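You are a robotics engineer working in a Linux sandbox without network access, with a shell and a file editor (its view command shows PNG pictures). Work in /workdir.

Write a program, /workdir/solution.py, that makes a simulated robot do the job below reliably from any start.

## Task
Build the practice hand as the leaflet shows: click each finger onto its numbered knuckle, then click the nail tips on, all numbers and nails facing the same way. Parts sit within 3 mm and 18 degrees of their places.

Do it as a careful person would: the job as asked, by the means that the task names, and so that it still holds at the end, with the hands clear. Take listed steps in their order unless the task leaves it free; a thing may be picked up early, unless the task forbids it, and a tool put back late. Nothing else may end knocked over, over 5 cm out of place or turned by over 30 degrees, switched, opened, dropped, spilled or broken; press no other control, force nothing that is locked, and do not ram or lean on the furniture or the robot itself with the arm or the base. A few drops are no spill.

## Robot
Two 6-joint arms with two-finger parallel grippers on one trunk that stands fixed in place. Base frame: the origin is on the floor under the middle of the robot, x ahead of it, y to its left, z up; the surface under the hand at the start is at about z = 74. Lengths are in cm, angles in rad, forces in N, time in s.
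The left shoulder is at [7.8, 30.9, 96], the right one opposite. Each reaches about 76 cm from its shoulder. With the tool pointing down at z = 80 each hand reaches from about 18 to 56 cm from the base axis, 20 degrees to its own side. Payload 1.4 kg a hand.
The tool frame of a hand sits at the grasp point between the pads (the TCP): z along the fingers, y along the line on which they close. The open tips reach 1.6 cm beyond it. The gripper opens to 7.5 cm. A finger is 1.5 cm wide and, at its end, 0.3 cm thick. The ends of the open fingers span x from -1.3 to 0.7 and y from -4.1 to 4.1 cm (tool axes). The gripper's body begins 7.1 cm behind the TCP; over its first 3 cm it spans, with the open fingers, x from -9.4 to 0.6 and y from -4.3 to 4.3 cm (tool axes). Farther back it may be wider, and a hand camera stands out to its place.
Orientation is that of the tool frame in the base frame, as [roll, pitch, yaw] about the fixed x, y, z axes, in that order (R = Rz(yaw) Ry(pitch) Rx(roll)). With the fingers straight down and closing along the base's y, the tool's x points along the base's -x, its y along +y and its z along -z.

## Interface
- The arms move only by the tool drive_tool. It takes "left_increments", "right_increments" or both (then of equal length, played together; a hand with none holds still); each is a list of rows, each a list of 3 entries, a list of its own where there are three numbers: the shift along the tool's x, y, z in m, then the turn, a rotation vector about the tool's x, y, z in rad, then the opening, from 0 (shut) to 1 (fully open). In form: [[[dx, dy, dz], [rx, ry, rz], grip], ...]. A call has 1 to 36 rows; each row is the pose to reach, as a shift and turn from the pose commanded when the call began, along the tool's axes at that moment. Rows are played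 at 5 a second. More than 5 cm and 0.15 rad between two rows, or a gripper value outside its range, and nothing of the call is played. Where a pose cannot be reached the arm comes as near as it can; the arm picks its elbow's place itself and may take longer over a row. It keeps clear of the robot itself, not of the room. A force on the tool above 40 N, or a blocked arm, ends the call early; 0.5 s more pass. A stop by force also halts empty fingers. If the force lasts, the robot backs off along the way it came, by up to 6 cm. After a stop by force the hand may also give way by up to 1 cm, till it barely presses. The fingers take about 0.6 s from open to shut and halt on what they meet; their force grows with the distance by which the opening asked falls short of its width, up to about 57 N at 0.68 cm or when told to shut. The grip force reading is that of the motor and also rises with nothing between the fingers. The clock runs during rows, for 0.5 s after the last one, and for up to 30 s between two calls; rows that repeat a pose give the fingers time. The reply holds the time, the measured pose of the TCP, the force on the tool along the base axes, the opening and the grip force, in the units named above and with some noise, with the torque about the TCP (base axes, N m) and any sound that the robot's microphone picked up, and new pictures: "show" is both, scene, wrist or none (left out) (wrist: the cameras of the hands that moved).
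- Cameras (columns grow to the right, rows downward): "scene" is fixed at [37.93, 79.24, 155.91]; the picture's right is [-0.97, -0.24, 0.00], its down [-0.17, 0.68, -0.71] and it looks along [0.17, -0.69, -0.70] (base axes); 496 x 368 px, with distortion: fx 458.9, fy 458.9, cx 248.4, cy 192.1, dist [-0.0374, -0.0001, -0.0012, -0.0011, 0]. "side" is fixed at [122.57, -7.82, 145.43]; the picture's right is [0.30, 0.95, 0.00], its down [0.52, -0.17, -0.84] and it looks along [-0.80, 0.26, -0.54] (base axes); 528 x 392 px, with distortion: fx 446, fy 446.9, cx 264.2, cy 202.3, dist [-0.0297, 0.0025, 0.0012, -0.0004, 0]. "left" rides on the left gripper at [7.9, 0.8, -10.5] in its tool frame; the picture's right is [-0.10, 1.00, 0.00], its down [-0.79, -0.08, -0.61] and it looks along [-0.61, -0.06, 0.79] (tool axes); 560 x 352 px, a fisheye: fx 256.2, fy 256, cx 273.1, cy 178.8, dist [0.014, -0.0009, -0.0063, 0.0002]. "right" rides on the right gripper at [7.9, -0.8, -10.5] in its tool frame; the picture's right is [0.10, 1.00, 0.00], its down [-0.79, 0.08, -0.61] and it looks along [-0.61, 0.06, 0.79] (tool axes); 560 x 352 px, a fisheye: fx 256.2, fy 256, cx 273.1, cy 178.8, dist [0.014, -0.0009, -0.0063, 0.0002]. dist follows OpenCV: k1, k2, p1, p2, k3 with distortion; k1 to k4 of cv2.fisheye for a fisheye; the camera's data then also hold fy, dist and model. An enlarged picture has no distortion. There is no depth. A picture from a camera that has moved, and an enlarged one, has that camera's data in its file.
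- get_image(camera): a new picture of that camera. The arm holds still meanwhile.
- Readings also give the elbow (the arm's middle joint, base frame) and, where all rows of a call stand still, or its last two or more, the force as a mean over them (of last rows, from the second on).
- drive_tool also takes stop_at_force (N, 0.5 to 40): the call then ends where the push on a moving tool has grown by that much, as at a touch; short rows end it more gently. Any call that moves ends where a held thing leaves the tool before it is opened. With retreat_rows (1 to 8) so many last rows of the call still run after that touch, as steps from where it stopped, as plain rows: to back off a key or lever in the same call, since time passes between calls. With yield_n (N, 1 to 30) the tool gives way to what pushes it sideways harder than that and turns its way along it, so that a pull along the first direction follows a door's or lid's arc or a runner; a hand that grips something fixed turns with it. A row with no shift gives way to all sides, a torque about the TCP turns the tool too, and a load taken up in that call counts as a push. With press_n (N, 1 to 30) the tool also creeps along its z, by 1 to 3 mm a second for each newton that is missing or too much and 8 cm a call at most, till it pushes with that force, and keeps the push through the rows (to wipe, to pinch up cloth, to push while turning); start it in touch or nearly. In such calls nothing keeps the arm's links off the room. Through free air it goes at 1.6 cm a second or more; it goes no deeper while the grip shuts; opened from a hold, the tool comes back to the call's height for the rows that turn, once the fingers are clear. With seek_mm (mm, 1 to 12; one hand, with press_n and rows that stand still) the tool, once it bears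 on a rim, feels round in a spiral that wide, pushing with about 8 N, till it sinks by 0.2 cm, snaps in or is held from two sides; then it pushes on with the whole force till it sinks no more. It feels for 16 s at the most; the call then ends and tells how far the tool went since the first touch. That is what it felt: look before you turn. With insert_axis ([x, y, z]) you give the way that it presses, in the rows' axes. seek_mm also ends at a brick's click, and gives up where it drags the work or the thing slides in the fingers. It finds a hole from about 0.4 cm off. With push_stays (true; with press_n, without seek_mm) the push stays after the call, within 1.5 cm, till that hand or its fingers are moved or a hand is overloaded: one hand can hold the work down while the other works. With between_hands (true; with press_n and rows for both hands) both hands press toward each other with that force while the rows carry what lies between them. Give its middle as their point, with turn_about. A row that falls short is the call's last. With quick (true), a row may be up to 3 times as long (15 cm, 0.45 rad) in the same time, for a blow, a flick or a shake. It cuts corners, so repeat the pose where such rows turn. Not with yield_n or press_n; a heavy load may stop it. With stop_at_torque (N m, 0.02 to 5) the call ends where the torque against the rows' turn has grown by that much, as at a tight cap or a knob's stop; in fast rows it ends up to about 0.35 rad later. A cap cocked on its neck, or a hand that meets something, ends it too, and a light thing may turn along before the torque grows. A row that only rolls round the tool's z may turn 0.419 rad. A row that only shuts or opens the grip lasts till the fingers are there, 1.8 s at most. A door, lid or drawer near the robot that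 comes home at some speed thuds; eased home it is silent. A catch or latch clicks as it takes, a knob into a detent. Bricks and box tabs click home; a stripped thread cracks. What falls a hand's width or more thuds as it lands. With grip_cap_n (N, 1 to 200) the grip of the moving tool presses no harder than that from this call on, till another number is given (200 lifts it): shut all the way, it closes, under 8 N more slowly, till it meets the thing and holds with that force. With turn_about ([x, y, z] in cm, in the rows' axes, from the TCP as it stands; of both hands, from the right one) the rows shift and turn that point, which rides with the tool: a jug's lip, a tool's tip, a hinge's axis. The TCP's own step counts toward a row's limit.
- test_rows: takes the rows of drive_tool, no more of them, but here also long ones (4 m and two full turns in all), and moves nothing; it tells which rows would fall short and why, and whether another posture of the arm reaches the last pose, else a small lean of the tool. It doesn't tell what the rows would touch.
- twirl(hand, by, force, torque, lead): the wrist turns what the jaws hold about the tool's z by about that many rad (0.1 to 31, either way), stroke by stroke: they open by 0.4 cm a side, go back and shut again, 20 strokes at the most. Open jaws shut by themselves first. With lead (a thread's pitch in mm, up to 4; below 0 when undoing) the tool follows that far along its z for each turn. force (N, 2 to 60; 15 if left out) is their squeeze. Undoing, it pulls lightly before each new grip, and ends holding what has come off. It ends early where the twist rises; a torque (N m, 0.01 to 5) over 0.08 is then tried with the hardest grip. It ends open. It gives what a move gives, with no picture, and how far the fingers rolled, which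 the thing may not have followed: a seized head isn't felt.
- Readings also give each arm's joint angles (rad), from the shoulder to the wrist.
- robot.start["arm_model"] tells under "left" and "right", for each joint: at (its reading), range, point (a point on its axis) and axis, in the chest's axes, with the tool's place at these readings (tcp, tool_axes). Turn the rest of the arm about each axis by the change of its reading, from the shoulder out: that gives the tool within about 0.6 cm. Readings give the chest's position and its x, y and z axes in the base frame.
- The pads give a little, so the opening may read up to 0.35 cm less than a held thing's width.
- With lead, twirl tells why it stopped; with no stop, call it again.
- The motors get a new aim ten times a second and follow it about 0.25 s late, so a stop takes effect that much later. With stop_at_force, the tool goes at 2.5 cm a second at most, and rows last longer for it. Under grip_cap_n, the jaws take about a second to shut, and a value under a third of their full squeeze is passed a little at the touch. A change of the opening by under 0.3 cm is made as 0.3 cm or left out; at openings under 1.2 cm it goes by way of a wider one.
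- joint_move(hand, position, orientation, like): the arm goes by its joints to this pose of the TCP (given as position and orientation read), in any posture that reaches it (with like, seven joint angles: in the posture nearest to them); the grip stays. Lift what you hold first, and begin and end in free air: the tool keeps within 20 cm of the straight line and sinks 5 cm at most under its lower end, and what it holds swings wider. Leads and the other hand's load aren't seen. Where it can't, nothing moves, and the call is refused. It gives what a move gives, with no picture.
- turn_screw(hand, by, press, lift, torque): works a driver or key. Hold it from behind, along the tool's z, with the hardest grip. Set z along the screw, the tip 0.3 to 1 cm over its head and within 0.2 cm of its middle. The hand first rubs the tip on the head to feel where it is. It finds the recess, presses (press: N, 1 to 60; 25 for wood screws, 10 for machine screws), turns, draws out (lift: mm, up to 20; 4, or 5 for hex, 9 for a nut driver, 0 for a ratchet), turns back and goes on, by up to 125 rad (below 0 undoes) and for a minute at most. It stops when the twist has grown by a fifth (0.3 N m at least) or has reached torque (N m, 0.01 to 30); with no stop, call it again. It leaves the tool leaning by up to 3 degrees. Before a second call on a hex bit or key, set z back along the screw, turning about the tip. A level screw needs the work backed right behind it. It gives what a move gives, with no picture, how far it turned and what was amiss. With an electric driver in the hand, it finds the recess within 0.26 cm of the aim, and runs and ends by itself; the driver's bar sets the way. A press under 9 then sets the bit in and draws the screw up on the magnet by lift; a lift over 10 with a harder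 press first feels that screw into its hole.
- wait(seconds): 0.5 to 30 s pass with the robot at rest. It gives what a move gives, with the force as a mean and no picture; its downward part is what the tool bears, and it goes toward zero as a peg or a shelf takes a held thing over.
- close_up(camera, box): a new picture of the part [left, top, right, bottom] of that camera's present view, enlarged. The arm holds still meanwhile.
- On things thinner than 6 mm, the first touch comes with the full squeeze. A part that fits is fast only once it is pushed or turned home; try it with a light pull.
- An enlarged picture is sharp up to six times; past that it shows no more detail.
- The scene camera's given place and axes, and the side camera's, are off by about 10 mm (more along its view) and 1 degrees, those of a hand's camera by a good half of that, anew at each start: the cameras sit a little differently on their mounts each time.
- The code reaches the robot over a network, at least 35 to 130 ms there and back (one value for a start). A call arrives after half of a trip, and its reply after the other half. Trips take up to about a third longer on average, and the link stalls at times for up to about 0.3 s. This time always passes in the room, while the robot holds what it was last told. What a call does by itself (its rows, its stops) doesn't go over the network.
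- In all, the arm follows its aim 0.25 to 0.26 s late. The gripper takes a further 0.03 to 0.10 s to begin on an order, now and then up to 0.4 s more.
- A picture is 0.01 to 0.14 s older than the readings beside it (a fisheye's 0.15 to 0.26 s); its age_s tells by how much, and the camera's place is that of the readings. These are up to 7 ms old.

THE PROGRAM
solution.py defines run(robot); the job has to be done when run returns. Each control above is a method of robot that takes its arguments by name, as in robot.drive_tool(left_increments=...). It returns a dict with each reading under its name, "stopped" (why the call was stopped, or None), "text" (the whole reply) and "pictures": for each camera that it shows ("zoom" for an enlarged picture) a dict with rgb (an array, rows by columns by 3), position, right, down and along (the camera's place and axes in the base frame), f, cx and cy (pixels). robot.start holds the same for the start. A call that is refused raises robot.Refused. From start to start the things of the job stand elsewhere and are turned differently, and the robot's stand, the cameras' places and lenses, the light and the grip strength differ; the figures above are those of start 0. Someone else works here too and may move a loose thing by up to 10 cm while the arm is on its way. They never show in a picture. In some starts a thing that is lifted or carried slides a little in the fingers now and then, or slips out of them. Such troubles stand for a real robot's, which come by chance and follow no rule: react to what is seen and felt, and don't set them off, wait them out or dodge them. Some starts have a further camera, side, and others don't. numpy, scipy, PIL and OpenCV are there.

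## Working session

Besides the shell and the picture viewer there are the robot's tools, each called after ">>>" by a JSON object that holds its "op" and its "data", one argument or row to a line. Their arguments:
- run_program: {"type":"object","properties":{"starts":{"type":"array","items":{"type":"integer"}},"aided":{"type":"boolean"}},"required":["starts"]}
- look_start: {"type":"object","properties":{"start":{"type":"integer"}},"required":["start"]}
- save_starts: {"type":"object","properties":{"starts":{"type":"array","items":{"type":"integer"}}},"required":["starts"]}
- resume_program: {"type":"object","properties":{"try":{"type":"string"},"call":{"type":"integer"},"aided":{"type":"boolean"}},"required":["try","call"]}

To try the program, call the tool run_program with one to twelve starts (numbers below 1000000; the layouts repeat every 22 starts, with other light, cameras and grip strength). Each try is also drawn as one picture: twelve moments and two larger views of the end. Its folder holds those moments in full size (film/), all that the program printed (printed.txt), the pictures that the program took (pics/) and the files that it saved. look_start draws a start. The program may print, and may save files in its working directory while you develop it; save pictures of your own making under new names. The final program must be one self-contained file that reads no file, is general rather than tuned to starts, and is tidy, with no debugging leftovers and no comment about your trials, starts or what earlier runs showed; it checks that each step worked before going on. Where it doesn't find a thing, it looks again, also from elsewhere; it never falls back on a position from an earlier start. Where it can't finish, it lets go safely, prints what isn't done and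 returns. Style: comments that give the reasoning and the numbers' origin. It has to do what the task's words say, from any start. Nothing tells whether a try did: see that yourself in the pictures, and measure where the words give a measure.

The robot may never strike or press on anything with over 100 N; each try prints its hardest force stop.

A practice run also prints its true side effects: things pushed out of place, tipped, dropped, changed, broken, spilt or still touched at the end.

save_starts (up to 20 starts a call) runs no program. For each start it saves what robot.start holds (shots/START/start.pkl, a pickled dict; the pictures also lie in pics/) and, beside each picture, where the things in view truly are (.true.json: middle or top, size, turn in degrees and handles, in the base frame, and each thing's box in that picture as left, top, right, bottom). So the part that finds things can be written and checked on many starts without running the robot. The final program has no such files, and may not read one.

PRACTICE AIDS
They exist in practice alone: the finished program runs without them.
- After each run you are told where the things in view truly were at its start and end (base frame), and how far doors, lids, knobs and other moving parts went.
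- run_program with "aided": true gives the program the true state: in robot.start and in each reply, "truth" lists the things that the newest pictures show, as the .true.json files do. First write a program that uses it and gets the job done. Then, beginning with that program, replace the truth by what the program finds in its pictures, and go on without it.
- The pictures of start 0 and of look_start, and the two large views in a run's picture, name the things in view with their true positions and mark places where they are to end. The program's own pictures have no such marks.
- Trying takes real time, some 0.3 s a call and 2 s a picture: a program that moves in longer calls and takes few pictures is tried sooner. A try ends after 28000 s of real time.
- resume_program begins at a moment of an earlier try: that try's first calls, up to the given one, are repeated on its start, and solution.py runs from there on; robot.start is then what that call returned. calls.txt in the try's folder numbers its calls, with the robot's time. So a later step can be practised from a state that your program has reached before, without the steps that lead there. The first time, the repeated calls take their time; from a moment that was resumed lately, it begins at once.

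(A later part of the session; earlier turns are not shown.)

```bash
cd /workdir && sed -n 1,420p solution.py
```

```text
"""Builds the practice hand: five fingers onto their knuckles, then five nail tips onto the fingers.

A peg takes its part from about 3 mm off, but the arms' readings are off by millimetres and degrees. So outlines of
the kit's shapes are fitted to wrist pictures, and a Kalman filter turns each fit into corrections both of where the
things stand and of the arm's joint angles. The last pictures before a part goes down show it and its peg together.

Lengths are in cm, forces in N and angles in rad, except azimuths and tilts (degrees). A pose is a 4 x 4 matrix.
"""
import re
from contextlib import suppress
from functools import partial
from itertools import permutations

import cv2
import numpy as np
from scipy.spatial.transform import Rotation

# ---------------------------------------------------------------- poses

UP = np.array([0, 0, 1.])


def turn(v):
    return cv2.Rodrigues(np.asarray(v, float))[0]


def pose(p=(0, 0, 0), R=np.eye(3)):
    T = np.eye(4)
    T[:3, :3], T[:3, 3] = R, p
    return T


def inverse(T):
    return pose(-T[:3, :3].T @ T[:3, 3], T[:3, :3].T)


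def apply(T, P):
    return np.asarray(P, float) @ T[:3, :3].T + T[:3, 3]


def unit(v):
    return v / (np.linalg.norm(v, axis=-1, keepdims=True) + 1e-12)


def nudge(T, d):
    """T shifted by d[:3] and turned by d[3:], in its own axes."""
    return T @ pose(d[:3], turn(d[3:]))


def offset(A, B):
    """The nudge that takes pose A to pose B."""
    D = inverse(A) @ B
    return np.r_[D[:3, 3], Rotation.from_matrix(D[:3, :3]).as_rotvec()]


def leaning(azimuth, tilt):
    """Tool axes with the jaws leaning from straight down toward an azimuth, and closing level."""
    return turn(np.radians(azimuth) * UP) @ turn([0, -np.radians(tilt), 0]) @ np.diag([-1., 1, -1])


# ---------------------------------------------------------------- shapes

class Solid:
    """A stack of convex rings. It knows which of its edges an eye sees, and what it hides from that eye.

    Rings in `creases` are sharp and show as lines, rings in `skip` never show, and the upright edges of a `boxy`
    solid show too. A solid that isn't `traced` is too rough for matching and only hides others.
    """

    def __init__(self, rings, creases=(), skip=(), boxy=False, traced=True):
        rings = np.asarray(rings, float)
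        self.traced, self.boxy = traced, boxy
        mid = rings.mean(1, keepdims=True)
        cap = np.ones_like(rings[:1])
        V = self.corners = np.concatenate([mid[:1] * cap, rings, mid[-1:] * cap])
        W = np.roll(V, -1, 1)
        N = unit(np.cross(W[1:] - V[:-1], V[1:] - W[:-1]))
        self.normals = N * np.sign(N[0, 0] @ (mid[0, 0] - mid[-1, 0]))
        self.levels = (self.normals * (V[1:] + V[:-1] + W[1:] + W[:-1]) / 4).sum(-1)
        self.crease = np.isin(np.arange(len(rings)), creases)
        self.used = ~np.isin(np.arange(len(rings)), skip)
        # Each slice between two rings is convex. It is taken a little small, so as not to hide its own edges.
        up = self.normals[-1, 0]
        h = mid[:, 0] @ up
        self.wall_normals = np.concatenate([self.normals[1:-1], np.tile([up, -up], (len(h) - 1, 1, 1))], 1)
        self.wall_levels = np.c_[self.levels[1:-1] - 0.015, h[1:] + 1e-3, 1e-3 - h[:-1]]
        self.wall_levels[-1, -2] -= 0.015
        self.wall_levels[0, -1] -= 0.015
        self.centre = mid.mean((0, 1))
        self.radius = np.linalg.norm(rings - self.centre, axis=-1).max()

    def edges(self, eye):
        """Both ends of the outlines and creases that face the eye."""
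        front = self.normals @ eye > self.levels
        V, W = self.corners, np.roll(self.corners, -1, 1)
        a, b = front[1:-1], np.roll(front[1:-1], 1, 1)
        along = (a != b) | (a & b & self.boxy)
        around = ((front[1:] != front[:-1]) | (front[1:] & self.crease[:, None])) & self.used[:, None]
        return np.r_[V[1:-2][along], V[1:-1][around]], np.r_[V[2:-1][along], W[1:-1][around]]

    def hides(self, eye, P, grow=0.):
        """Which lines of sight to the points P pass through the solid, grown by that much."""
        d, w = P - eye, self.centre - eye
        a, r = unit(d) @ w, self.radius + grow
        near = np.nonzero((w @ w - a * a < r * r) & (a - r < np.linalg.norm(d, axis=1)))[0]
        hidden = np.zeros(len(P), bool)
        if len(near):
            rate = np.einsum('bpk,nk->nbp', self.wall_normals, d[near])
            t = (self.wall_levels + grow - self.wall_normals @ eye) / np.where(rate == 0, 1e-12, rate)
            hidden[near] = (np.where(rate < 0, t, 0).max(2) < np.where(rate >= 0, t, 1).min(2)).any(1)
        return hidden


# The sizes of the kit and of the jaws are measured in enlarged wrist pictures. Each thing has its origin in the middle
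# of its foot, z up, and its numbers or nails toward -x. Lists run from the thumb to the little finger.
KNUCKLES = np.array([[0, -6.4, 9.4], [0, -3.225, 13.9], [0, -1.075, 14.3], [0, 1.075, 14.0], [0, 3.225, 13.2]])
KNUCKLE_RADII = [1.09, 0.985, 0.985, 0.985, 0.935]
LENGTHS = [3.6, 5.0, 6.0, 5.5, 4.0]
FINGER_RADII = [(1.02, 0.99, 1.05)] + 3 * [(0.92, 0.892, 0.922)] + [(0.855, 0.834, 0.86)]  # foot, waist, bulge
BLOCK_TOP = 1.4
# Both blocks have the same five pegs. The parts' order on them is a first guess, till `sort_out` has seen it.
FINGER_PEGS = np.array([(x, y, BLOCK_TOP) for x, y in [(-2.8, 0), (-2.8, -7), (2.8, 3.5), (-2.8, 7), (2.8, -3.5)]])
NAIL_PEGS = FINGER_PEGS[[4, 3, 1, 0, 2]]
ROUND = np.c_[np.cos(np.arange(32) * np.pi / 16), np.sin(np.arange(32) * np.pi / 16)]


def lathe(profile, at=(0, 0, 0), **options):
    """A round solid from pairs of radius and height."""
    return Solid([np.c_[r * ROUND, np.full(32, z)] + at for r, z in profile], **options)


def peg(at, radius, height, chamfer):
    return lathe([(radius, 0), (radius, height - chamfer), (radius - chamfer, height)], at, creases=[1])


def finger(i, at=(0, 0, 0)):
    L, (foot, waist, bulge) = LENGTHS[i], FINGER_RADII[i]
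    body = lathe([(foot, 0), (waist, 0.39 * L), (bulge, 0.567 * L), (0.81, L)], at, creases=[3], skip=[1, 2])
    return [body, peg(at + L * UP, 0.36, 0.8, 0.11)]


def nail(at=(0, 0, 0)):
    """A round cap and its curved plate, which is given by heights and half widths."""
    cap = lathe([(0.82, 0), (0.816, 1.45), (0.74, 1.91), (0.53, 2.33)], at, creases=[3], skip=[1, 2])
    t = np.linspace(-1, 1, 9)
    plate = Solid([np.c_[0.66 * (t * w) ** 2 - 0.885, t * w, np.full(9, z)] + at for z, w in
                   [(0.8, 0.28), (1.0, 0.645), (1.63, 0.742), (2.5, 0.716), (3.17, 0.59), (3.69, 0.27)]])
    return [cap, plate]


def stand():
    """The disc, the knuckles with their pegs and, roughly, the palm and the ball of the thumb."""
    solids = [lathe([(5.96, 0), (5.96, 1.46), (5.7, 1.6)])]
    for at, r, root in zip(KNUCKLES, KNUCKLE_RADII, [8.2] + 4 * [12.9]):
        solids.append(lathe([(r, root - at[2]), (r, -0.1), (r - 0.1, 0)], at, creases=[1], skip=[0]))
        solids.append(peg(at, 0.425, 1.2, 0.13))
    oval = np.sign(ROUND) * abs(ROUND) ** 0.6
    palm = [(1.8, 2.6, 1.4), (1.6, 2.4, 4.5), (1.7, 3.7, 7), (1.5, 4.3, 10.5), (1.2, 4.2, 12.9)]
    solids.append(Solid([np.c_[oval * (a, b), np.full(32, z)] for a, b, z in palm], traced=False))
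    ball = [(1.3, -2, 4.8), (1.2, -4.5, 7), (1, -6, 8.5)]
    solids.append(Solid([np.c_[ROUND * (r, 1.3 * r) + (0, y), np.full(32, z)] for r, y, z in ball], traced=False))
    return solids


def block(*peg_size):
    square = np.array([(-1, -1), (1, -1), (1, 1), (-1, 1)])
    slab = Solid([np.c_[square * (4.8 - bevel, 9.2 - bevel), np.full(4, z)]
                  for bevel, z in [(0, 0), (0, BLOCK_TOP - 0.15), (0.15, BLOCK_TOP)]], creases=[1], skip=[0])
    return [slab] + [peg(at, *peg_size) for at in FINGER_PEGS]


def jaws(opening):
    """Both jaws in the tool's axes. A ring is z, the x of its back, and the inner and outer face beyond the opening."""
    rings = [(-3.6, -5.14, 0.24, 1.79), (-1.15, -2.93, 0.1, 0.77), (0.2, -1.7, 0.01, 0.53),
             (1.5, -0.45, 0.01, 0.31), (1.6, -0.35, 0.01, 0.26)]
    y = opening / 2
    return [Solid([[(back, s * (y + inner), z), (0.7, s * (y + inner), z), (0.7, s * (y + outer), z),
                    (back, s * (y + 0.6 * outer + 0.06), z)] for z, back, inner, outer in rings], boxy=True, skip=[0])
            for s in (-1, 1)]


# ---------------------------------------------------------------- matching shapes to pictures

class Picture:
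    """A wrist picture, whole (fisheye) or enlarged. Below, T is a shape's pose in the camera's axes, and screens are
    what may hide the shape, each as (solids, their pose, margin)."""
    FAINT = 1.2  # a step in tone about twice the grain's; an edge of this strength counts half

    def __init__(self, shot):
        self.shot, self.f = shot, shot['f']
        self.fisheye = shot.get('model') == 'fisheye'
        self.centre = np.array([shot['cx'], shot['cy']])
        self.size = np.array(shot['rgb'].shape[1::-1])
        axes = Rotation.from_matrix(np.c_[shot['right'], shot['down'], shot['along']]).as_matrix()
        self.place = pose(shot['position'], axes)
        self.slop = 1 if self.fisheye else 1.7  # pixels by which a true edge may lie off the model's
        self.tones = self.tone(cv2.GaussianBlur(shot['rgb'].astype(np.float32), (0, 0), 0.7 if self.fisheye else 1.1))

    @staticmethod
    def tone(rgb):
        """Brightness, redness and yellowness. The root makes the grain alike in dark and bright places."""
        r, g, b = np.moveaxis(2 * np.sqrt(rgb + 8), -1, 0)
        return np.stack([(r + g + b) / 3, 1.5 * (r - g), (r + g) / 2 - b], -1)

    def tones_at(self, u):
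        return cv2.remap(self.tones, u.astype(np.float32), None, cv2.INTER_LINEAR, borderMode=cv2.BORDER_REPLICATE)

    def pixels(self, X):
        if self.fisheye:
            r = np.hypot(X[..., 0], X[..., 1]) + 1e-9
            t = np.arctan2(r, X[..., 2])
            gain = t * np.polyval([*self.shot['dist'][::-1], 1], t * t) / r
        else:
            gain = 1 / np.maximum(X[..., 2], 1e-3)
        return X[..., :2] * gain[..., None] * (self.f, self.shot.get('fy', self.f)) + self.centre

    def holds(self, u, margin):
        """Which pixels are in the picture. The fisheye is black beyond some 60 degrees (1.04 rad) from its axis."""
        inside = ((u > margin) & (u < self.size - 1 - margin)).all(-1)
        return inside & (np.linalg.norm(u - self.centre, axis=-1) < 1.04 * self.f) if self.fisheye else inside

    def outline(self, solids, T, screens=(), gap=5, margin=3):
        """Points on the visible edges, `gap` pixels apart, each with its edge's direction (in the shape's axes)."""
        eye, found = inverse(T)[:3, 3], []
        for solid in solids:
            if solid.traced:
                a, b = solid.edges(eye)
                ray = (a + b) / 2 - eye
                length = self.f * np.linalg.norm(np.cross(b - a, ray), axis=1) / (ray * ray).sum(1)
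                run = np.cumsum(length)
                at = np.arange(gap / 2, length.sum(), gap)
                k = np.searchsorted(run, at - 1e-6)
                found.append(np.c_[b[k] - ((run[k] - at) / length[k])[:, None] * (b - a)[k], unit((b - a)[k])])
        S = np.concatenate(found)
        X = apply(T, S[:, :3])
        S = S[(X[:, 2] > 2) & self.holds(self.pixels(X), margin)]
        for group, place, grow in [(solids, T, 0), *screens]:
            for solid in group:
                S = S[~solid.hides(inverse(place)[:3, 3], apply(inverse(place) @ T, S[:, :3]), grow)]
        return S

    def trace(self, S, T):
        """An outline's pixels and their normals."""
        u = self.pixels(apply(T, S[:, :3]))
        return u, unit(self.pixels(apply(T, S[:, :3] + 0.01 * S[:, 3:])) - u)[:, ::-1] * (1, -1)

    def nearest_edge(self, u, n, spread):
        """How far along each normal the likeliest edge lies, and a score from 0 to 1 for its strength and nearness."""
        reach = int(np.ceil(2.5 * spread)) + 1
        steps = np.arange(-reach - 1, reach + 2)
        across, along = u[:, None] + steps[:, None] * n[:, None], n[:, None, ::-1] * (1, -1)
        line = np.mean([self.tones_at(across + side * along) for side in (-1.5, 0, 1.5)], 0)
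        g = np.linalg.norm(line[:, 2:] - line[:, :-2], axis=2)
        before, mid, after = g[:, :-2], g[:, 1:-1], g[:, 2:]
        peak = (mid >= before) & (mid > after)
        off = steps[2:-2] + peak * 0.5 * (before - after) / np.minimum(before - 2 * mid + after, -1e-6)
        score = peak * mid ** 2 / (mid ** 2 + self.FAINT ** 2) * np.exp(-0.5 * (off / spread) ** 2)
        chosen = np.arange(len(u)), score.argmax(1)
        return off[chosen], score[chosen]

    def agreement(self, solids, T, screens):
        """The mean score of a shape's outline: 0.5 to 0.9 where the shape is, 0.1 to 0.35 on other things."""
        S = self.outline(solids, T, screens, gap=1.5)
        return self.nearest_edge(*self.trace(S, T), self.slop)[1].mean() if len(S) > 8 else 0.

    def edge_maps(self, blur):
        """Blurred edge strength for 12 directions, less its local mean, so that clutter doesn't attract a shape."""
        gx, gy = cv2.Sobel(self.tones, -1, 1, 0) / 4, cv2.Sobel(self.tones, -1, 0, 1) / 4
        a, b, c = (gx * gx).sum(2), (gy * gy).sum(2), (gx * gy).sum(2)
        strength, angle = (a + b) / (a + b + self.FAINT ** 2), np.arctan2(2 * c, a - b)
        maps = []
        for k in range(12):
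            m = (strength * np.maximum(np.cos(angle - k * np.pi / 6), 0) ** 3).astype(np.float32)
            m = cv2.GaussianBlur(cv2.dilate(m, np.ones((2 * blur + 1,) * 2)), (0, 0), blur)
            maps.append(m - 0.7 * cv2.blur(m, (12 * blur + 1,) * 2))
        return np.array(maps)

    def search(self, solids, T, about, reach, screens=(), rolls=(0,), scales=(1,), blur=2):
        """A rough pose: the best shift of the outline within `reach` pixels, for each of the rolls about the line of
        sight to the shape's point `about` and each of the scales of its distance."""
        pivot = apply(T, about)
        S = self.outline(solids, T, screens, gap=7, margin=-reach / 2)
        pad = 2 * reach + 120
        maps = np.pad(self.edge_maps(blur), ((0, 0), (pad, pad), (pad, pad)))
        winner = -np.inf, T, np.zeros(2)
        for roll in rolls:
            for scale in scales:
                trial = pose(pivot * (scale - 1), turn(unit(pivot) * roll)) @ T
                u, n = self.trace(S, trial)
                bins = np.round(np.arctan2(n[:, 1], n[:, 0]) * 12 / np.pi).astype(int) % 12
                votes = np.zeros((2 * reach // blur + 1,) * 2)
                for (x, y), k in zip(np.round(u).astype(int) + pad, bins):
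                    if reach <= x < maps.shape[2] - reach and reach <= y < maps.shape[1] - reach:
                        votes += maps[k, y - reach:y + reach + 1:blur, x - reach:x + reach + 1:blur]
                if votes.max() > winner[0]:
                    row, column = np.unravel_index(votes.argmax(), votes.shape)
                    winner = votes.max(), trial, np.array([column, row]) * blur - reach
        _, T, shift = winner
        # A shift of the whole outline is a turn of the camera.
        goal = self.pixels(pivot) + shift
        for _ in range(4):
            X = apply(T, about)
            u = self.pixels(X)
            slope = np.array([self.pixels(turn(1e-4 * a) @ X) - u for a in np.eye(3)]).T / 1e-4
            T = pose(R=turn(np.linalg.pinv(slope, 1e-3) @ (goal - u))) @ T
        return T

    def fit(self, solids, T, expected, doubt, screens=(), spreads=(5, 4, 3, 2.5, 2, 1.5, 1.2, 1, 1)):
        """Draws the outline from T onto ever nearer edges, weighed against the expected pose and its covariance
        (`doubt`). Gives the pose, its covariance and the agreement."""
        prior = np.linalg.inv(doubt)
        for k, spread in enumerate(np.maximum(spreads, self.slop)):
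            if k % 3 == 0:
                S = self.outline(solids, T, screens)
                if len(S) < 12:
                    return expected, doubt, 0.
            u, n = self.trace(S, T)
            miss, score = self.nearest_edge(u, n, spread)
            J = np.array([((self.pixels(apply(nudge(T, d), S[:, :3])) - u) * n).sum(1) for d in 1e-4 * np.eye(6)])
            J = J.T / 1e-4
            weighted = J.T * score / (1.5 * spread) ** 2  # neighbours err alike, so each counts less than in full
            info = prior + weighted @ J
            T = nudge(T, np.linalg.solve(info, weighted @ miss - prior @ offset(expected, T)))
        return T, np.linalg.inv(info), score.mean()

    def spots(self, camera, level, disc):
        """Up to three likely places (x, y, yaw) of the stand's disc or of a block, from a plan view at that height of
        all that the arms reach. The disc is darker than the board and the wood is redder, on every side."""
        step = 0.4
        x, y = np.meshgrid(np.arange(20, 78, step), np.arange(-60, 85, step))
        u = self.pixels(apply(inverse(camera), np.dstack([x, y, np.full_like(x, level)])))
        plan = cv2.remap(self.shot['rgb'], u.astype(np.float32), None, cv2.INTER_LINEAR)
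        red, _, blue = cv2.split(cv2.GaussianBlur(np.log(plan + np.float32(15)), (0, 0), 1))
        if disc:
            tone, yaws = -np.maximum(red, blue), [0.]
            sides = [(6 * ROUND[k:k + 8], ROUND[k:k + 8]) for k in (4, 12, 20)]  # the hand hides the far quarter
        else:
            tone, yaws = red - blue, np.radians(np.arange(-88, 90, 4))
            along = np.linspace(-0.85, 0.85, 16)[:, None]
            sides = [((n + along * n[::-1]) * (4.8, 9.2), n) for n in np.array([(1, 0), (-1, 0), (0, 1), (0, -1)])]
        contrast = []
        for yaw in yaws:
            steps = []
            for rim, normal in sides:
                kernel = np.zeros((61, 61), np.float32)
                for sign in (1, -1):
                    cells = np.round((rim - sign * 0.9 * normal) @ turn(yaw * UP)[:2, :2].T / step).astype(int) + 30
                    np.add.at(kernel, (cells[:, 1], cells[:, 0]), sign / len(rim))
                steps.append(cv2.filter2D(tone, -1, kernel))
            contrast.append(np.min(steps, 0))
        merit, found = np.max(contrast, 0) * self.holds(u, 15) * (x < 66), []
        while len(found) < 3 and merit.max() > 0.1:
            k = np.unravel_index(merit.argmax(), merit.shape)
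            found.append((x[k], y[k], yaws[np.argmax([c[k] for c in contrast])]))
            merit[np.hypot(x - x[k], y - y[k]) < 9] = 0
        return found


# ---------------------------------------------------------------- the arms

# A joint acts as a spring with dry friction. These values are measured from the readings' answer to small steps of the
# aim and, for the last two, from wrist pictures. They run: swing, shoulder, elbow, wrist pitch, yaw and roll.
STIFFNESS = np.array([80, 80, 80, 10, 10, 10.])  # N m per rad
FRICTION = np.array([6, 16, 11, 12, 6, 7]) / 1000  # by how much the aim has to lead before a joint moves
BACKLASH = 0.0029  # the swing joint's play to each side, which its reading doesn't show
FLEX = 0.05  # the share of a joint's lag behind its aim by which its link bends too
STAND, FINGER_BLOCK, NAIL_BLOCK = range(3)  # the bodies on the board


class Links:
    """Forward and inverse kinematics of one arm, from the robot's own arm model."""
    TURNING = [0, 1, 3, 4, 5, 6]  # of the seven readings, the third belongs to no joint

    def __init__(self, model, chest):
        self.home, self.limits = (np.array(model[k])[self.TURNING] for k in ('at', 'range'))
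        self.points = np.array(model['point'])[self.TURNING] + chest
        self.axes = unit(np.array(model['axis'])[self.TURNING])
        self.tool = pose(np.add(model['tcp'], chest), Rotation.from_matrix(np.array(model['tool_axes']).T).as_matrix())

    def forward(self, q, slopes=False):
        T, points, axes = np.eye(4), [], []
        for point, axis, angle in zip(self.points, self.axes, q - self.home):
            points.append(apply(T, point))
            axes.append(T[:3, :3] @ axis)
            R = turn(axis * angle)
            T = T @ pose(point - R @ point, R)
        T = T @ self.tool
        return (T, np.c_[np.cross(axes, T[:3, 3] - np.array(points)), axes].T) if slopes else T

    def solve(self, goal, q, low=-np.inf, high=np.inf):
        """Joint angles for a pose by damped least squares, and what is missed (a radian counts as 20 cm)."""
        weight = np.repeat([1, 20], 3)
        for _ in range(60):
            T, J = self.forward(q, True)
            miss = weight * (offset(T, goal).reshape(2, 3) @ T[:3, :3].T).ravel()
            J = J * weight[:, None]
            J = J * ~np.where(J.T @ miss < 0, q <= low, q >= high)
            step = np.linalg.solve(J.T @ J + (0.5 + 10 * np.linalg.norm(miss)) * np.eye(6), J.T @ miss)
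            q = np.clip(q + step / max(1, abs(step).max() / 0.4), low, high)
            if abs(step).max() < 1e-5:
                break
        return q, np.linalg.norm(miss)


class Belief:
    """Kalman estimate of the board's height, of x, y and yaw of each body, and of six joint errors for each arm.

    A `view` is a function from such a state to a body's pose in a camera's axes.
    """

    def __init__(self):
        # The board, 0.8 thick, lies on a top at about 74. The joint errors add up to the 2 to 6 degrees of the tool.
        self.x = np.r_[74.8, np.zeros(21)]
        self.P = np.diag(np.r_[0.7, np.ones(9), np.tile([.02, .015, .02, .03, .04, .04], 2)] ** 2)

    def place(self, body, x=None):
        x = self.x if x is None else x
        a, b, yaw = x[1 + 3 * body:4 + 3 * body]
        return pose((a, b, x[0]), turn(yaw * UP))
```

```bash
cd /workdir && sed -n 420,760p solution.py
```

```text
    def guess(self, body, spot):
        """Forgets where a body was and supposes it near that spot."""
        slots = np.arange(3) + 1 + 3 * body
        self.x[slots], self.P[slots], self.P[:, slots] = spot, 0, 0
        self.unsettle(body, 2, 0.1)

    def unsettle(self, body, shift, yaw):
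        """Allows for a body having moved by about that much."""
        slots = np.arange(3) + 1 + 3 * body
        self.P[slots, slots] += np.square([shift, shift, yaw])

    def expect(self, view):
        """The expected pose, its slopes and its covariance."""
        T = view(self.x)
        H = np.array([offset(T, view(self.x + d)) for d in 1e-5 * np.eye(len(self.x))]).T / 1e-5
        return T, H, H @ self.P @ H.T

    def learn(self, view, seen, doubt):
        """Takes over a fitted pose and its covariance, in which the expectation is already weighed."""
        _, H, S = self.expect(view)
        gain = self.P @ H.T @ np.linalg.inv(S)
        self.P = self.P - gain @ (S - doubt) @ gain.T
        for _ in range(3):
            self.x = self.x + gain @ offset(view(self.x), seen)


class Arm:
    """One arm, steered joint by joint, since friction and sag belong to the joints. `q` is where the joints are read,
    and `aim` where they are told to be. Goals are true poses in the base frame; a `point` is in the tool's axes."""

    def __init__(self, robot, side, belief):
        self.robot, self.side, self.belief = robot, side, belief
        self.links = Links(robot.start['arm_model'][side], robot.start['chest position'])
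        self.room = self.links.limits + (0.05, -0.05)  # paths end short of the joints' limits, as the aims lead them
        self.room[2, 0] = 0.45  # with the elbow any straighter, small steps of the tool take large ones of the joints
        self.slots = np.arange(6) + (10 if side == 'left' else 16)
        self.q = self.aim = self.links.home
        self.grip, self.slack, self.sounds = 1., 0., ''
        self.sag = np.zeros(6)  # how far the joints come to rest short of their aims; learnt by `move`
        self.kicks = np.outer([-1, 1], [0.005, 0.018, 0.012])  # what starts the big joints each way; learnt by `trim`
        self.note(robot.start)
        self.whole = Picture(robot.start['pictures'][side])
        self.mount = self.calibrate()
        self.anchor()

    def calibrate(self):
        """The camera's pose in the tool's axes. It sits some 6 mm off its given place, which the open jaws show."""
        told, shape = inverse(self.whole.place) @ self.read, jaws(7.5)
        tips = np.array([0, 0, 1.])
        found = self.whole.search(shape, told, tips, 24, scales=np.arange(0.88, 1.13, 0.03), blur=1)
        found = pose(apply(found, tips) - told[:3, :3] @ tips, told[:3, :3])
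        doubt = np.diag([1, 1, 1, 1e-4, 1e-4, 1e-4])
        return inverse(self.whole.fit(shape, found, found, doubt, spreads=(3, 2, 2, 1.5, 1.5, 1, 1, 1))[0])

    def note(self, reply):
        """Takes in a reply. The joint angles come from the tool's pose, which is given more finely."""
        self.reply, self.opening = reply, reply[self.side + '_gripper_width']
        self.sounds += ' '.join(re.findall('heard:.*', reply['text']))
        self.read = pose(reply[self.side + '_position'],
                         Rotation.from_euler('xyz', reply[self.side + '_orientation']).as_matrix())
        q = self.links.solve(self.read, self.q)[0]
        self.slack = np.clip(self.slack - (q[0] - self.q[0]), -BACKLASH, BACKLASH)
        # The joint errors change with the posture, by up to 0.3 degrees over a long move.
        self.belief.P[self.slots, self.slots] += min(0.005, 0.012 * abs(q - self.q).max()) ** 2
        self.q = q

    def error(self, x=None):
        """What the joints' true angles have beyond their readings."""
        return (self.belief.x if x is None else x)[self.slots] + np.r_[self.slack, FLEX * (self.q - self.aim)[1:]]

    def tool(self, x=None):
        return self.links.forward(self.q + self.error(x))

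    def levers(self, q, point):
        """How a point shifts with each joint (cm per rad)."""
        T, J = self.links.forward(q, True)
        return J[:3] + np.cross(J[3:].T, T[:3, :3] @ point).T

    def solve(self, goal, q):
        """The readings, sought from q, at which the tool truly has a pose or comes nearest to it, and the miss."""
        error = self.error()
        angles, miss = self.links.solve(goal, q + error, *(self.room.T + error))
        return angles - error, miss

    def reaches(self, goal):
        """Tells if the arm gets there with its elbow still bent enough for fine steps."""
        q, miss = self.solve(goal, self.links.home)
        return miss < 0.05 and q[2] > 0.6

    def picture(self, centre=None):
        """The wrist camera's view or, with a centre (camera axes), the 20 degrees around it at three times the size."""
        if centre is None:
            shot = self.robot.get_image(camera=self.side)['pictures'][self.side]
        else:
            u = np.clip(self.whole.pixels(centre), 95, self.whole.size - 95)
            shot = self.robot.close_up(camera=self.side, box=np.r_[u - 95, u + 95].tolist())['pictures']['zoom']
        self.belief.P[self.slots, self.slots] += 0.0015 ** 2  # keeps the newest picture the weightiest
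        return Picture(shot)

    def anchor(self):
        """Rows count from the commanded pose, which is unknown at first and after a stop. This makes it known."""
        self.aim = self.q
        with suppress(self.robot.Refused):  # may be refused at a joint's limit; a stop leaves the command near enough
            self.note(self.robot.joint_move(
                hand=self.side, position=self.read[:3, 3].tolist(), like=self.reply[self.side + '_joint angles'],
                orientation=Rotation.from_matrix(self.read[:3, :3]).as_euler('xyz').tolist()))

    def steer(self, aims, **options):
        """Plays joint aims as rows, within the limits of 5 cm, 0.15 rad and 36 rows. Tells if nothing stopped it."""
        steps = [self.aim]
        for aim in np.clip(aims, *self.links.limits.T):
            d = offset(self.links.forward(steps[-1]), self.links.forward(aim))
            count = int(max(np.linalg.norm(d[:3]) / 4, np.linalg.norm(d[3:]) / 0.12)) + 1
            steps += list(np.linspace(steps[-1], aim, count + 1)[1:])
        for k in range(1, len(steps), 36):
            stretch, origin = steps[k:k + 36], self.links.forward(self.aim)
            rows = [[(d[:3] / 100).tolist(), d[3:].tolist(), self.grip]
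                    for d in (offset(origin, self.links.forward(aim)) for aim in stretch)]
            self.note(self.robot.drive_tool(**{self.side + '_increments': rows}, **options))
            self.aim = stretch[-1]
            if self.reply['stopped'] or 'out of reach' in self.reply['text']:  # a row that falls short ends a call too
                self.anchor()
                return False
        return True

    def ease(self, q):
        """The aim that leaves the joints at q in the middle of their friction, so that the tool pushes on nothing."""
        return q + self.sag + np.r_[self.kicks.mean(0), 0, 0, 0]

    def move(self, *goals, stride=2.5):
        """Goes along straight lines, each joint's aim leading by its friction. It ends some 3 mm from the goal."""
        T, q, lead, aims = self.tool(), self.q, 0, []
        for goal in goals:
            d = offset(T, goal)
            count = int(max(np.linalg.norm(d[:3]) / stride, np.linalg.norm(d[3:]) / 0.08)) + 1
            for k in range(1, count + 1):
                change = self.solve(nudge(T, d * k / count), q)[0] - q
                lead = lead + (np.sign(change) * FRICTION - lead) * np.minimum(1, abs(change) / 0.004)
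                q = q + change
                aims.append(self.ease(q) + lead)
            T = goal
        # A stretched arm takes longer to settle.
        if not self.steer(aims + [aims[-1]] + [self.ease(q)] * (2 if q[2] > 0.9 else 5)):
            return False
        if abs(q - self.q).max() > 0.15:  # ten times the friction: the arm is held back, or has lost track of its aim
            self.anchor()
            return False
        # A miss of up to 0.003 rad is chance; beyond that it is mostly weight that the motors don't make up for.
        miss = np.clip(q - self.q, -0.02, 0.02)
        self.sag = np.clip(self.sag + 0.7 * (miss - np.clip(miss, -0.003, 0.003)), -0.04, 0.04)
        return True

    def trim(self, point, target, within, above=0.):
        """Brings a point to a target, `within` so much sideways, in height and in reach. Only the three big joints
        move, each kicked just past its friction and eased again. With `above` the point ends that much higher, on the
        arc along which `lower` will take it to the target."""
        for _ in range(8):
            J = self.levers(self.q + self.error(), point)[:, :3]
            change = np.linalg.solve(J, target - apply(self.tool(), point))
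            change[1] += above / J[2, 1]
            off = abs(change) * (np.hypot(*J[:2, 0]), abs(J[2, 1]), np.hypot(*J[:2, 2])) / within
            if off.max() < 1:
                return True
            busy, way = np.nonzero(off > 0.7)[0], np.sign(change)
            side = (way[busy] > 0).astype(int)
            goal = self.q.copy()
            goal[busy] += change[busy]
            aims = np.tile(self.ease(goal), (3, 1))
            # The kick lasts a single row, in which a joint makes about half its way; so the way counts twice.
            aims[0, busy] = (goal + self.sag)[busy] + self.kicks[side, busy] + np.clip(change, -0.008, 0.008)[busy]
            if 0 in busy:  # the swing joint would overshoot, and gets a ramp instead
                aims[:, 0] = np.linspace(self.aim[0], goal[0] + self.sag[0] + self.kicks[side[0], 0], 4)[1:]
            if not self.steer(aims):
                break
            short = np.clip(0.7 * (goal - self.q)[busy], -0.004, 0.004)
            limits = np.sort(way[busy, None] * FRICTION[busy, None] * [0.25, 2]).T
            self.kicks[side, busy] = np.clip(self.kicks[side, busy] + short, *limits)
        return False

    def lower(self, point, by):
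        """Lowers a point by the shoulder alone; friction holds the other joints, so it doesn't stray."""
        goal = self.q - np.eye(6)[1] * by / self.levers(self.q, point)[2, 1]
        push = self.ease(goal) + np.sign(goal - self.q) * FRICTION
        self.steer([*np.linspace(self.ease(self.q), push, 5)[1:], push])

    def press(self, point, level, forces):
        """Winds the joints up so that a point, held at that level, pushes with each of these forces in turn. An aim
        that merely lay deeper would push askew, because the wrist is eight times softer than the arm."""
        T = self.tool()
        q = self.solve(pose((level - apply(T, point)[2]) * UP) @ T, self.q)[0]
        give = self.levers(q + self.error(), point) / 100 / STIFFNESS
        self.steer([self.ease(q) + force @ give for force in forces])

    def relax(self):
        self.steer([self.ease(self.q)] * 2)

    def open_to(self, width):
        """Opens the jaws, with time for their lag and travel (up to 1.1 s)."""
        self.grip = width / 7.5
        self.steer([self.aim] * 6)

    def shut(self):
        """Meets a part slowly, as the jaws do under 8 N, and only then squeezes in full. A hard first touch jolts the
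        part's block, and the light neighbours could hop off their short pegs."""
        self.grip = 0.
        self.steer([self.aim] * 6, grip_cap_n=6)
        self.steer([self.aim] * 2, grip_cap_n=200)


# ---------------------------------------------------------------- the job

# The leaflet builds the thumb, then index and little finger, then middle and ring finger; then their nail tips alike.
ORDER = [0, 1, 4, 2, 3]
FINGER_NAMES = ['thumb', 'index finger', 'middle finger', 'ring finger', 'little finger']
COLOURS = [('red', (190, 30, 30)), ('blue', (30, 60, 170)), ('yellow', (230, 190, 20)), ('green', (30, 150, 80)),
           ('purple', (120, 40, 130))]
BODY_NAMES = ['hand stand', 'finger block', 'nail block']

# Grasps in order of preference: arm, azimuth and tilt of the jaws, and how far behind the part's axis and above its
# foot the TCP lies. The fingers stand only 2.15 apart, so the jaws come in aslant, over the shorter neighbour. The
# values are worked out from the shapes, to keep jaws and camera clearest of the hand, the blocks and the other parts.
FINGER_GRASPS = [[('left', 5, 45, .7, 2.9)],
                 [('left', -20, 42, .6, 3.7)],
                 [('left', -58, 44, 1.05, 4.9), ('left', -45, 50, 1.15, 5.5)],
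                 [('left', -64, 45, 1.05, 5.2), ('left', -50, 40, 1.05, 5.3)],
                 [('left', -45, 42, .75, 3.2)]]
NAIL_GRASPS = [[('right', 14, 48, .9, 1.9), ('left', 3, 48, .9, 1.9)],
               [('right', 60, 51, 1.05, 1.9), ('left', -68, 35, .3, 2.1), ('left', -60, 35, .3, 2.1)],
               [('left', -62, 48, 1, 1.9)],
               [('left', -66, 48, 1, 1.9), ('left', -60, 48, 1, 1.9)],
               [('left', -60, 48, 1, 1.9)]]
OPEN = 4.2  # leaves over 1 cm on each side of a part, and as much to its neighbours on the block
HIGH = 103  # here the jaws pass 2.5 cm over the finished hand
# Where the tool goes to look for a thing (x, y, azimuth, tilt). From each the fisheye takes in most of the board.
OVERVIEWS = [(36, 15, 0, 15), (34, -2, -25, 20), (34, -6, 35, 20), (36, 38, 0, 15), (40, 0, 30, 30), (42, 15, 0, 25)]


class Trouble(Exception):
    """A step that didn't work in any of its attempts."""


class Part:
    """A finger or a nail tip. It stands `at` a place on a `body`, or is held; its `seat` is on the stand."""

    def __init__(self, i, is_nail):
        if is_nail:
            colour, self.rgb = COLOURS[i]
            self.name, self.shape, self.grasps = colour + ' nail tip', nail, NAIL_GRASPS[i]
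            self.home, self.at, self.seat = NAIL_BLOCK, NAIL_PEGS[i], KNUCKLES[i] + LENGTHS[i] * UP
            self.height, self.width, self.peg_height = 3.7, 1.68, 0.8
        else:
            self.name, self.shape, self.grasps = FINGER_NAMES[i], partial(finger, i), FINGER_GRASPS[i]
            self.home, self.at, self.seat = FINGER_BLOCK, FINGER_PEGS[i], KNUCKLES[i]
            self.height, self.width, self.peg_height = LENGTHS[i] + 0.8, 2 * FINGER_RADII[i][2], 1.2
        self.body, self.done = self.home, False


def grasp(azimuth, tilt, behind, height):
    """The tool's pose in a part's axes."""
    return pose(turn(np.radians(azimuth) * UP) @ [-behind, 0, height], leaning(azimuth, tilt))


def best(fits):
    """The fit that agrees best with its picture."""
    return max(fits, key=lambda fit: fit[2])


def circling(force):
    """Forces that push down while 3 N go once round, which works a part over its peg's chamfer or out of a jam."""
    sides = 3 * np.c_[ROUND[::4], np.zeros(8)]
    return [-0.6 * force * UP, *(sides - force * UP), sides[0] - force * UP, -force * UP, -6 * UP]


def ramp(peak):
    """Forces of one straight push."""
    return np.outer(np.r_[np.linspace(6, peak, 6)[1:], peak, np.linspace(peak, 4, 4)[1:]], -UP)


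class Job:
    def __init__(self, robot):
        self.belief = Belief()
        self.arms = {side: Arm(robot, side, self.belief) for side in ('left', 'right')}
        self.arm = self.arms['right']
        self.parts = [Part(i, is_nail) for is_nail in (False, True) for i in ORDER]
        self.bodies = [stand(), block(0.4, 1.0, 0.12), block(0.34, 0.6, 0.1)]
        self.found = set()
        # The part in the jaws, and its pose in the tool's axes: now, and when it last came to rest in them.
        self.held = self.hold = self.first_hold = None

    # ---- seeing

    def parts_on(self, body):
        return [part for part in self.parts if part.body == body]

    def solids(self, body, without=None):
        return self.bodies[body] + [solid for part in self.parts_on(body) if part is not without
                                    for solid in part.shape(part.at)]

    def view(self, body):
        return lambda x=None: inverse(self.arm.tool(x) @ self.arm.mount) @ self.belief.place(body, x)

    def screens(self, body):
        """What may hide a body: the jaws, the other bodies and the held part."""
        tool = inverse(self.arm.mount)
        screens = [(jaws(self.arm.opening), tool, 0.15)]
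        screens += [(self.solids(other), self.view(other)(), 0.15) for other in self.found - {body}]
        return screens + ([(self.held.shape(), tool @ self.hold, 0.1)] if self.held else [])

    def screens_of(self, part, T):
        """What may hide a part on its body, whose pose in the camera's axes is T."""
        return self.screens(part.body) + [(self.solids(part.body, without=part), T, 0.02)]

    def match(self, picture, body, about, wide=False):
        """Fits a body both from where it is expected and from a search around its point `about`, and keeps the better.
        A wide search covers the 6 degrees by which the camera may be off, and as much again in place."""
        expected, _, doubt = self.belief.expect(self.view(body))
        solids, screens = self.solids(body), self.screens(body)
        reach, rolls, scale = (40, np.radians([-6, -3, 0, 3, 6]), 0.06) if wide else (14, [0], 0.03)
        rough = picture.search(solids, expected, about, reach, screens, rolls, (1 - scale, 1, 1 + scale))
        return best([picture.fit(solids, T, expected, doubt, screens) for T in (expected, rough)])

    def look(self, body, about, wide=False, enlarged=False):
        """Corrects the belief from a wrist picture. Gives the picture, or None if the body isn't where expected."""
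        picture = self.arm.picture(apply(self.view(body)(), about) if enlarged else None)
        T, doubt, score = self.match(picture, body, about, wide)
        if score < (0.45 if body == STAND else 0.55):  # many of the hand's edges are faint, skin before skin
            return None
        self.belief.learn(self.view(body), T, doubt)
        return picture

    def recognise(self, picture, body):
        """Seeks a body all over a picture of the board, and tells if it is there."""
        fits, before = [], (self.belief.x.copy(), self.belief.P.copy())
        for x, y, yaw in picture.spots(self.arm.tool() @ self.arm.mount, self.belief.x[0] + BLOCK_TOP, body == STAND):
            # The disc doesn't show the stand's yaw. A block looks the same both ways round, but for its parts.
            for extra in (-0.3, -0.15, 0, 0.15, 0.3) if body == STAND else (0, np.pi):
                self.belief.guess(body, (x, y, yaw + extra))
                T, doubt, score = self.match(picture, body, (0, 0, 0))
                if body != STAND and self.parts_on(body):
                    parts = [picture.agreement(p.shape(p.at), T, self.screens_of(p, T)) for p in self.parts_on(body)]
```

```bash
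cd /workdir && sed -n 760,1080p solution.py; cmp solution.py final_046.py && echo same
```

```text
                    parts = [picture.agreement(p.shape(p.at), T, self.screens_of(p, T)) for p in self.parts_on(body)]
                    score = (score + np.mean(parts)) / 2
                fits.append((score, (x, y, yaw + extra), T, doubt))
        score, spot, T, doubt = max(fits, key=lambda fit: fit[0], default=(0, None, None, None))
        if score < (0.6 if body == STAND else 0.55):
            self.belief.x, self.belief.P = before
            return False
        self.belief.guess(body, spot)
        self.belief.learn(self.view(body), T, doubt)
        self.belief.unsettle(body, 0.2, 0.04)  # from afar a fit may catch on the wrong one of two close edges
        self.found.add(body)
        return True

    def sort_out(self, body):
        """Sees which part stands on which peg: fingers by length, nail tips by colour. Tells if that is clear."""
        picture = self.look(body, 3 * UP, enlarged=True)
        if not picture:
            return False
        parts, T = self.parts_on(body), self.view(body)()
        pegs = np.array([part.at for part in parts])
        if body == FINGER_BLOCK:  # the peg on a finger's tip shows its length best, so it counts as much as the rest
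            screens = self.screens(body)
            likeness = np.array([[sum(picture.agreement([solid], T, screens) for solid in part.shape(at))
                                  for at in pegs] for part in parts])
        else:
            plate = [(-0.885, y, z) for y in (-0.2, 0, 0.2) for z in (1.6, 2, 2.4, 2.8)]
            seen = picture.tones_at(picture.pixels(apply(T, pegs[:, None] + plate))).mean(1)[:, 1:]
            known = Picture.tone(np.array([part.rgb for part in parts]))[:, 1:]
            likeness = unit(known - known.mean(0)) @ unit(seen - seen.mean(0)).T  # the means take out the colour cast
        *_, (rival, _), (score, order) = sorted((likeness[range(5), k].sum(), k) for k in permutations(range(5)))
        if score - rival < 0.12:  # the grain alone makes a few hundredths
            return False
        for part, k in zip(parts, order):
            part.at = pegs[k]
        return True

    def locate(self, body):
        """Finds a body anywhere on the board, from one overview after another."""
        full = body != STAND and len(self.parts_on(body)) == 5
        self.found.discard(body)
        for x, y, azimuth, tilt in OVERVIEWS:
            goal = pose((x, y, HIGH), leaning(azimuth, tilt))
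            if self.arm.reaches(goal):
                self.rise()
                self.arm.move(goal)
                if self.recognise(self.arm.picture(), body) and (not full or self.sort_out(body)):
                    return
        raise Trouble('the %s was not found' % BODY_NAMES[body])

    def check_hold(self, picture, margin):
        """Finds how the part sits in the jaws. The grasp tells that better than a picture can, above all along the line
        of sight; so the part counts as having slid only if that agrees better by the margin."""
        camera, solids = inverse(self.arm.mount), self.held.shape()
        screens = [self.screens(STAND)[0], (self.solids(STAND), self.view(STAND)(), 0.05)]
        expected, doubt = camera @ self.first_hold, np.diag([.06, .06, .1, .012, .012, .01]) ** 2
        firm = picture.fit(solids, camera @ self.hold, expected, doubt, screens)
        slid = best([picture.fit(solids, T, T, 9 * doubt, screens, spreads=(8, 6, 5, 4, 3, 2.5, 2, 2, 2))
                     for T in (expected @ pose(z * UP) for z in np.arange(-1.8, 0.7, 0.3))])
        if slid[2] > max(0.45, firm[2] + margin):
            self.hold = self.first_hold = self.arm.mount @ slid[0]
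        elif firm[2] > 0.45:
            self.hold = self.arm.mount @ firm[0]

    # ---- moving about

    def rise(self):
        T = self.arm.tool()
        if T[2, 3] < HIGH - 2:
            self.arm.move(pose((HIGH - T[2, 3]) * UP) @ T)

    def park(self):
        """Takes the arm up and out to its own side, clear of the board and of the other arm."""
        self.rise()
        self.arm.move(pose((26, 48 if self.arm.side == 'left' else -48, HIGH), leaning(0, 10)))

    def use(self, side):
        if self.arms[side] is not self.arm:
            self.park()
            self.arm = self.arms[side]

    def travel(self, goal):
        """Goes up clear of the blocks' parts, along a lane 6 cm before the hand, and in and down to the goal."""
        frame = self.belief.place(STAND)
        start, end = (inverse(frame) @ T for T in (self.arm.tool(), goal))
        # The jaws' tips hang 1.5 cm under the TCP. A held part hangs lower, and may slide by another centimetre.
        hanging = start[2, 3] - (start @ self.hold)[2, 3] + 1 if self.held else 1.5
        tallest = max([1] + [part.height for part in self.parts_on(FINGER_BLOCK) + self.parts_on(NAIL_BLOCK)])
        floor = BLOCK_TOP + tallest + hanging + 1.5
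        path = [pose((min(T[0, 3], x), T[1, 3], max(T[2, 3], floor)), T[:3, :3])
                for T, x in ((start, np.inf), (start, -6), (end, -6), (end, np.inf))]
        arrived = self.arm.move(*[frame @ T for T in path], goal)
        self.check_grip()
        return arrived and np.linalg.norm(offset(goal, self.arm.tool())[:3]) < 2.5

    def approach(self, body, goal, about):
        """Goes to a pose near a body and sees that it is still there; if it has been moved, finds it anew."""
        for attempt in range(4):
            if attempt:
                self.locate(body)
            if self.travel(goal()) and self.look(body, about, wide=True):
                return
        raise Trouble('the %s could not be reached' % BODY_NAMES[body])

    # ---- taking a part

    def choose(self, part):
        """The first grasp with which an arm reaches both the part and its seat."""
        ends = [self.belief.place(part.body) @ pose(part.at), self.belief.place(STAND) @ pose(part.seat)]
        for side, *numbers in part.grasps:
            G = grasp(*numbers)
            if all(self.arms[side].reaches(pose(up * UP) @ T @ G) for T in ends for up in (0, 5)):
                break
        return side, G

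    def close_on(self, part, G):
        """Brings the open jaws, which stand about the part, to the grasp G and shuts them. Tells if it is good."""
        arm, body, middle = self.arm, part.body, part.at + 2 * UP
        for _ in range(3):
            if not self.look(body, middle):
                return False
            goal = self.belief.place(body) @ pose(part.at) @ G
            if np.linalg.norm(offset(arm.tool(), goal)[3:]) > 0.025:
                arm.move(goal)
            before = arm.tool()
            settled = arm.trim(np.zeros(3), goal[:3, 3], within=(0.15, 0.12, 0.1))
            if settled and np.linalg.norm(offset(before, arm.tool())[:3]) < 0.3:  # so short a way needs no new look
                break
        arm.shut()
        self.belief.unsettle(body, 0.1, 0.01)  # the closing jaws may draw the block along
        if abs(arm.opening + 0.15 - part.width) > 0.3 or not self.look(body, middle):  # the pads give by 0.15
            return False
        self.hold = self.first_hold = inverse(arm.tool()) @ self.belief.place(body) @ pose(part.at)
        # At the hand the jaws have some 0.4 cm of room, of which the grasp may use up no more than a part.
        miss = inverse(self.hold)[:3, 3] - G[:3, 3]
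        return abs(miss[:2] @ unit(G[:2, 2])) < 0.22 and abs(miss[2]) < 0.3

    def pick(self, part):
        body = part.body
        if body not in self.found:
            self.locate(body)
        side, G = self.choose(part)
        self.use(side)
        hover = max(other.height for other in self.parts_on(body)) + 3 - G[2, 3]

        def goal(up=hover):
            return self.belief.place(body) @ pose(part.at + up * UP) @ G

        for _ in range(3):
            self.arm.grip = OPEN / 7.5
            self.approach(body, goal, part.at + 2 * UP)
            self.arm.move(goal(), goal(0), stride=1.2)
            for _ in range(2):
                if self.close_on(part, G):
                    self.held, part.body = part, None
                    self.arm.move(pose(2 * UP) @ self.arm.tool(), stride=0.4)  # slowly off the peg, 1 cm long
                    self.belief.unsettle(body, 0.1, 0.01)
                    return
                self.arm.open_to(OPEN)
            self.arm.move(pose(hover * UP) @ self.arm.tool(), stride=1.2)
        raise Trouble('the %s could not be picked up' % part.name)

    def check_grip(self):
        if self.held and self.arm.opening < 0.8:  # half the thinnest part's width
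            part, self.held = self.held, None
            raise Trouble('the %s slipped out of the jaws' % part.name)

    # ---- putting it on

    def foot(self):
        """Where the held part's foot is from its seat, in the stand's axes."""
        return (inverse(self.belief.place(STAND)) @ self.arm.tool() @ self.hold)[:3, 3] - self.held.seat

    def seat(self, *shift):
        return self.belief.place(STAND) @ pose(self.held.seat + shift)

    def goal(self, *shift):
        """The tool's pose that has the held part upright, facing as the hand does, so far from its seat."""
        return self.seat(*shift) @ inverse(self.hold)

    def inspect(self, margin=0.09):
        """Sees the hand and the held part in one enlarged picture, so that the camera's own errors cancel."""
        self.check_grip()
        middle = self.held.seat + 0.6 * self.foot() + 0.2 * self.held.height * UP
        picture = self.look(STAND, middle, enlarged=True) or self.look(STAND, middle, wide=True, enlarged=True)
        if picture:
            self.check_hold(picture, margin)
        return picture

    def line_up(self, aside):
        """Brings the part's foot 0.5 cm over its peg, or that much aside of it. Tells if it got there."""
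        arm, top = self.arm, self.held.peg_height
        for _ in range(4):
            if not self.inspect():
                return False
            if np.linalg.norm(offset(arm.tool(), self.goal(0, 0, 0))[3:]) > 0.03 or self.foot()[2] < top:
                arm.move(self.goal(*aside, top + 0.8))
            before = self.foot()
            arm.trim(self.hold[:3, 3], self.seat(*aside, top)[:3, 3], within=(0.1, 0.2, 0.08), above=0.5)
            if np.hypot(*(self.foot() - before)[:2]) < 0.15:
                break
        return np.hypot(*(self.foot()[:2] - aside)) < 0.25

    def press_home(self):
        """Sets the part on its peg and pushes ever harder till it snaps. Tells if it did.

        A finger slides down freely, and is lowered all the way first: a force would tip it in the jaws meanwhile. A
        nail tip sinks only under force. Clicks take up to 25 N, and the joints' friction takes up to 10 N more.
        """
        self.arm.lower(self.hold[:3, 3], self.foot()[2] - 0.1)
        first = None
        for k, forces in enumerate([*map(circling, (6, 9, 13)), *map(ramp, (16, 22, 27, 31)), circling(27), ramp(35)]):
            if k < 3 and self.foot()[2] < 0.35:
                continue
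            self.arm.press(self.hold[:3, 3], self.seat(0, 0, max(0.15, self.foot()[2] - 0.2))[2, 3], forces)
            self.belief.unsettle(STAND, 0.03, 0.005)
            self.check_grip()
            if 'snap' in self.arm.sounds:
                return True
            # A part that has skidded off, or hasn't sunk at all under 22 N, isn't on its peg.
            height, astray = self.foot()[2], np.hypot(*self.foot()[:2]) > 0.6
            first = height if first is None else first
            if astray or k >= 4 and height > max(0.35, first - 0.15):
                break
        return False

    def lift_off(self):
        """Draws the part off its peg with a light pull. Tells if it came."""
        self.arm.relax()
        for _ in range(3):
            self.arm.move(self.goal(*self.foot()[:2], self.held.peg_height + 0.9), stride=0.4)
            if self.foot()[2] > self.held.peg_height + 0.3:
                return True
        return False

    def fit_on(self, part):
        arm, top = self.arm, part.peg_height
        arm.sounds = ''
        # The pictures err most along the line of sight, so further attempts are spread along it.
        for shift in 2 * (0, -0.22, 0.22, 0, -0.4, 0.4):
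            if shift == 0:  # 3 cm before its seat, the part hides none of the pegs
                self.approach(STAND, lambda: self.goal(-3, 0, top + 1), part.seat)
                self.inspect()
                arm.move(self.goal(-1.5, 0, top + 0.8), self.goal(0, 0, top + 0.8), stride=0.7)
            ahead = unit((inverse(self.belief.place(STAND)) @ arm.tool())[:2, 2])
            if self.line_up(shift * ahead):
                if self.press_home() or not self.lift_off():  # what withstands the pull is fast, even if unheard
                    return
                self.inspect(margin=0)  # the pushes may have shifted it in the jaws
        raise Trouble('the %s would not go on' % part.name)

    def let_go(self, part):
        """Opens no wider than the neighbours allow, and leaves upward till the jaws' tips are over the part."""
        arm = self.arm
        arm.relax()
        arm.open_to(part.width + 0.4)
        part.body, part.at, self.held = STAND, part.seat, None
        frame = self.belief.place(STAND)
        T = inverse(frame) @ arm.tool()
        clear = part.seat[2] + part.height + 2.5 - T[2, 3]
        arm.move(frame @ pose((-0.3, 0, clear)) @ T, frame @ pose((-4, 0, clear)) @ T, stride=0.8)

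    def confirm(self, part):
        """Measures that the part has stayed on, within the task's 3 mm and 18 degrees. It may have clicked in a few
        degrees askew; unclicked it would stand 4 mm high, so its outline is fitted from there as well."""
        doubt = np.diag([.06, .06, .15, .04, .04, .08]) ** 2
        for attempt in range(3):
            if attempt:
                self.arm.move(pose((-2, 0, 0)) @ self.arm.tool())
            picture = self.look(STAND, part.seat + 2 * UP, wide=attempt > 0, enlarged=True)
            if picture:
                T = self.view(STAND)()
                starts, screens = [T @ pose(part.seat + z * UP) for z in (0, 0.4)], self.screens_of(part, T)
                seen, _, score = best([picture.fit(part.shape(), S, S, doubt, screens) for S in starts])
                shift, turned = np.linalg.norm(offset(starts[0], seen).reshape(2, 3), axis=1)
                if score > 0.55 and shift < 0.3 and turned < np.radians(18):
                    part.done = True
                    return
        raise Trouble('the %s is not seen in its place' % part.name)

    def put_down(self):
        """Stands a part that is still held on the free strip between its block's two rows of pegs."""
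        part = self.held
        if not part:
            return
        spot = np.array([0, part.at[1], BLOCK_TOP])

        def goal(up):
            return self.belief.place(part.home) @ pose(spot + up * UP) @ inverse(self.hold)

        self.approach(part.home, lambda: goal(8), spot)
        self.arm.move(goal(8), goal(-0.3), stride=0.8)
        self.arm.open_to(part.width + 1)
        self.held = None

    def build(self):
        self.use('left')
        self.locate(FINGER_BLOCK)  # its long edges tell the camera's tilt, without which the knuckles are hard to match
        self.locate(STAND)
        for part in self.parts:
            self.pick(part)
            self.fit_on(part)
            self.let_go(part)
            self.confirm(part)


def run(robot):
    job = Job(robot)
    for step in (job.build, job.put_down, job.park):
        try:
            step()
        except (Trouble, robot.Refused) as trouble:
            print('Stopped:', trouble)
    undone = [part.name for part in job.parts if not part.done]
    if undone:
        print('Not put on:', ', '.join(undone))
same
```

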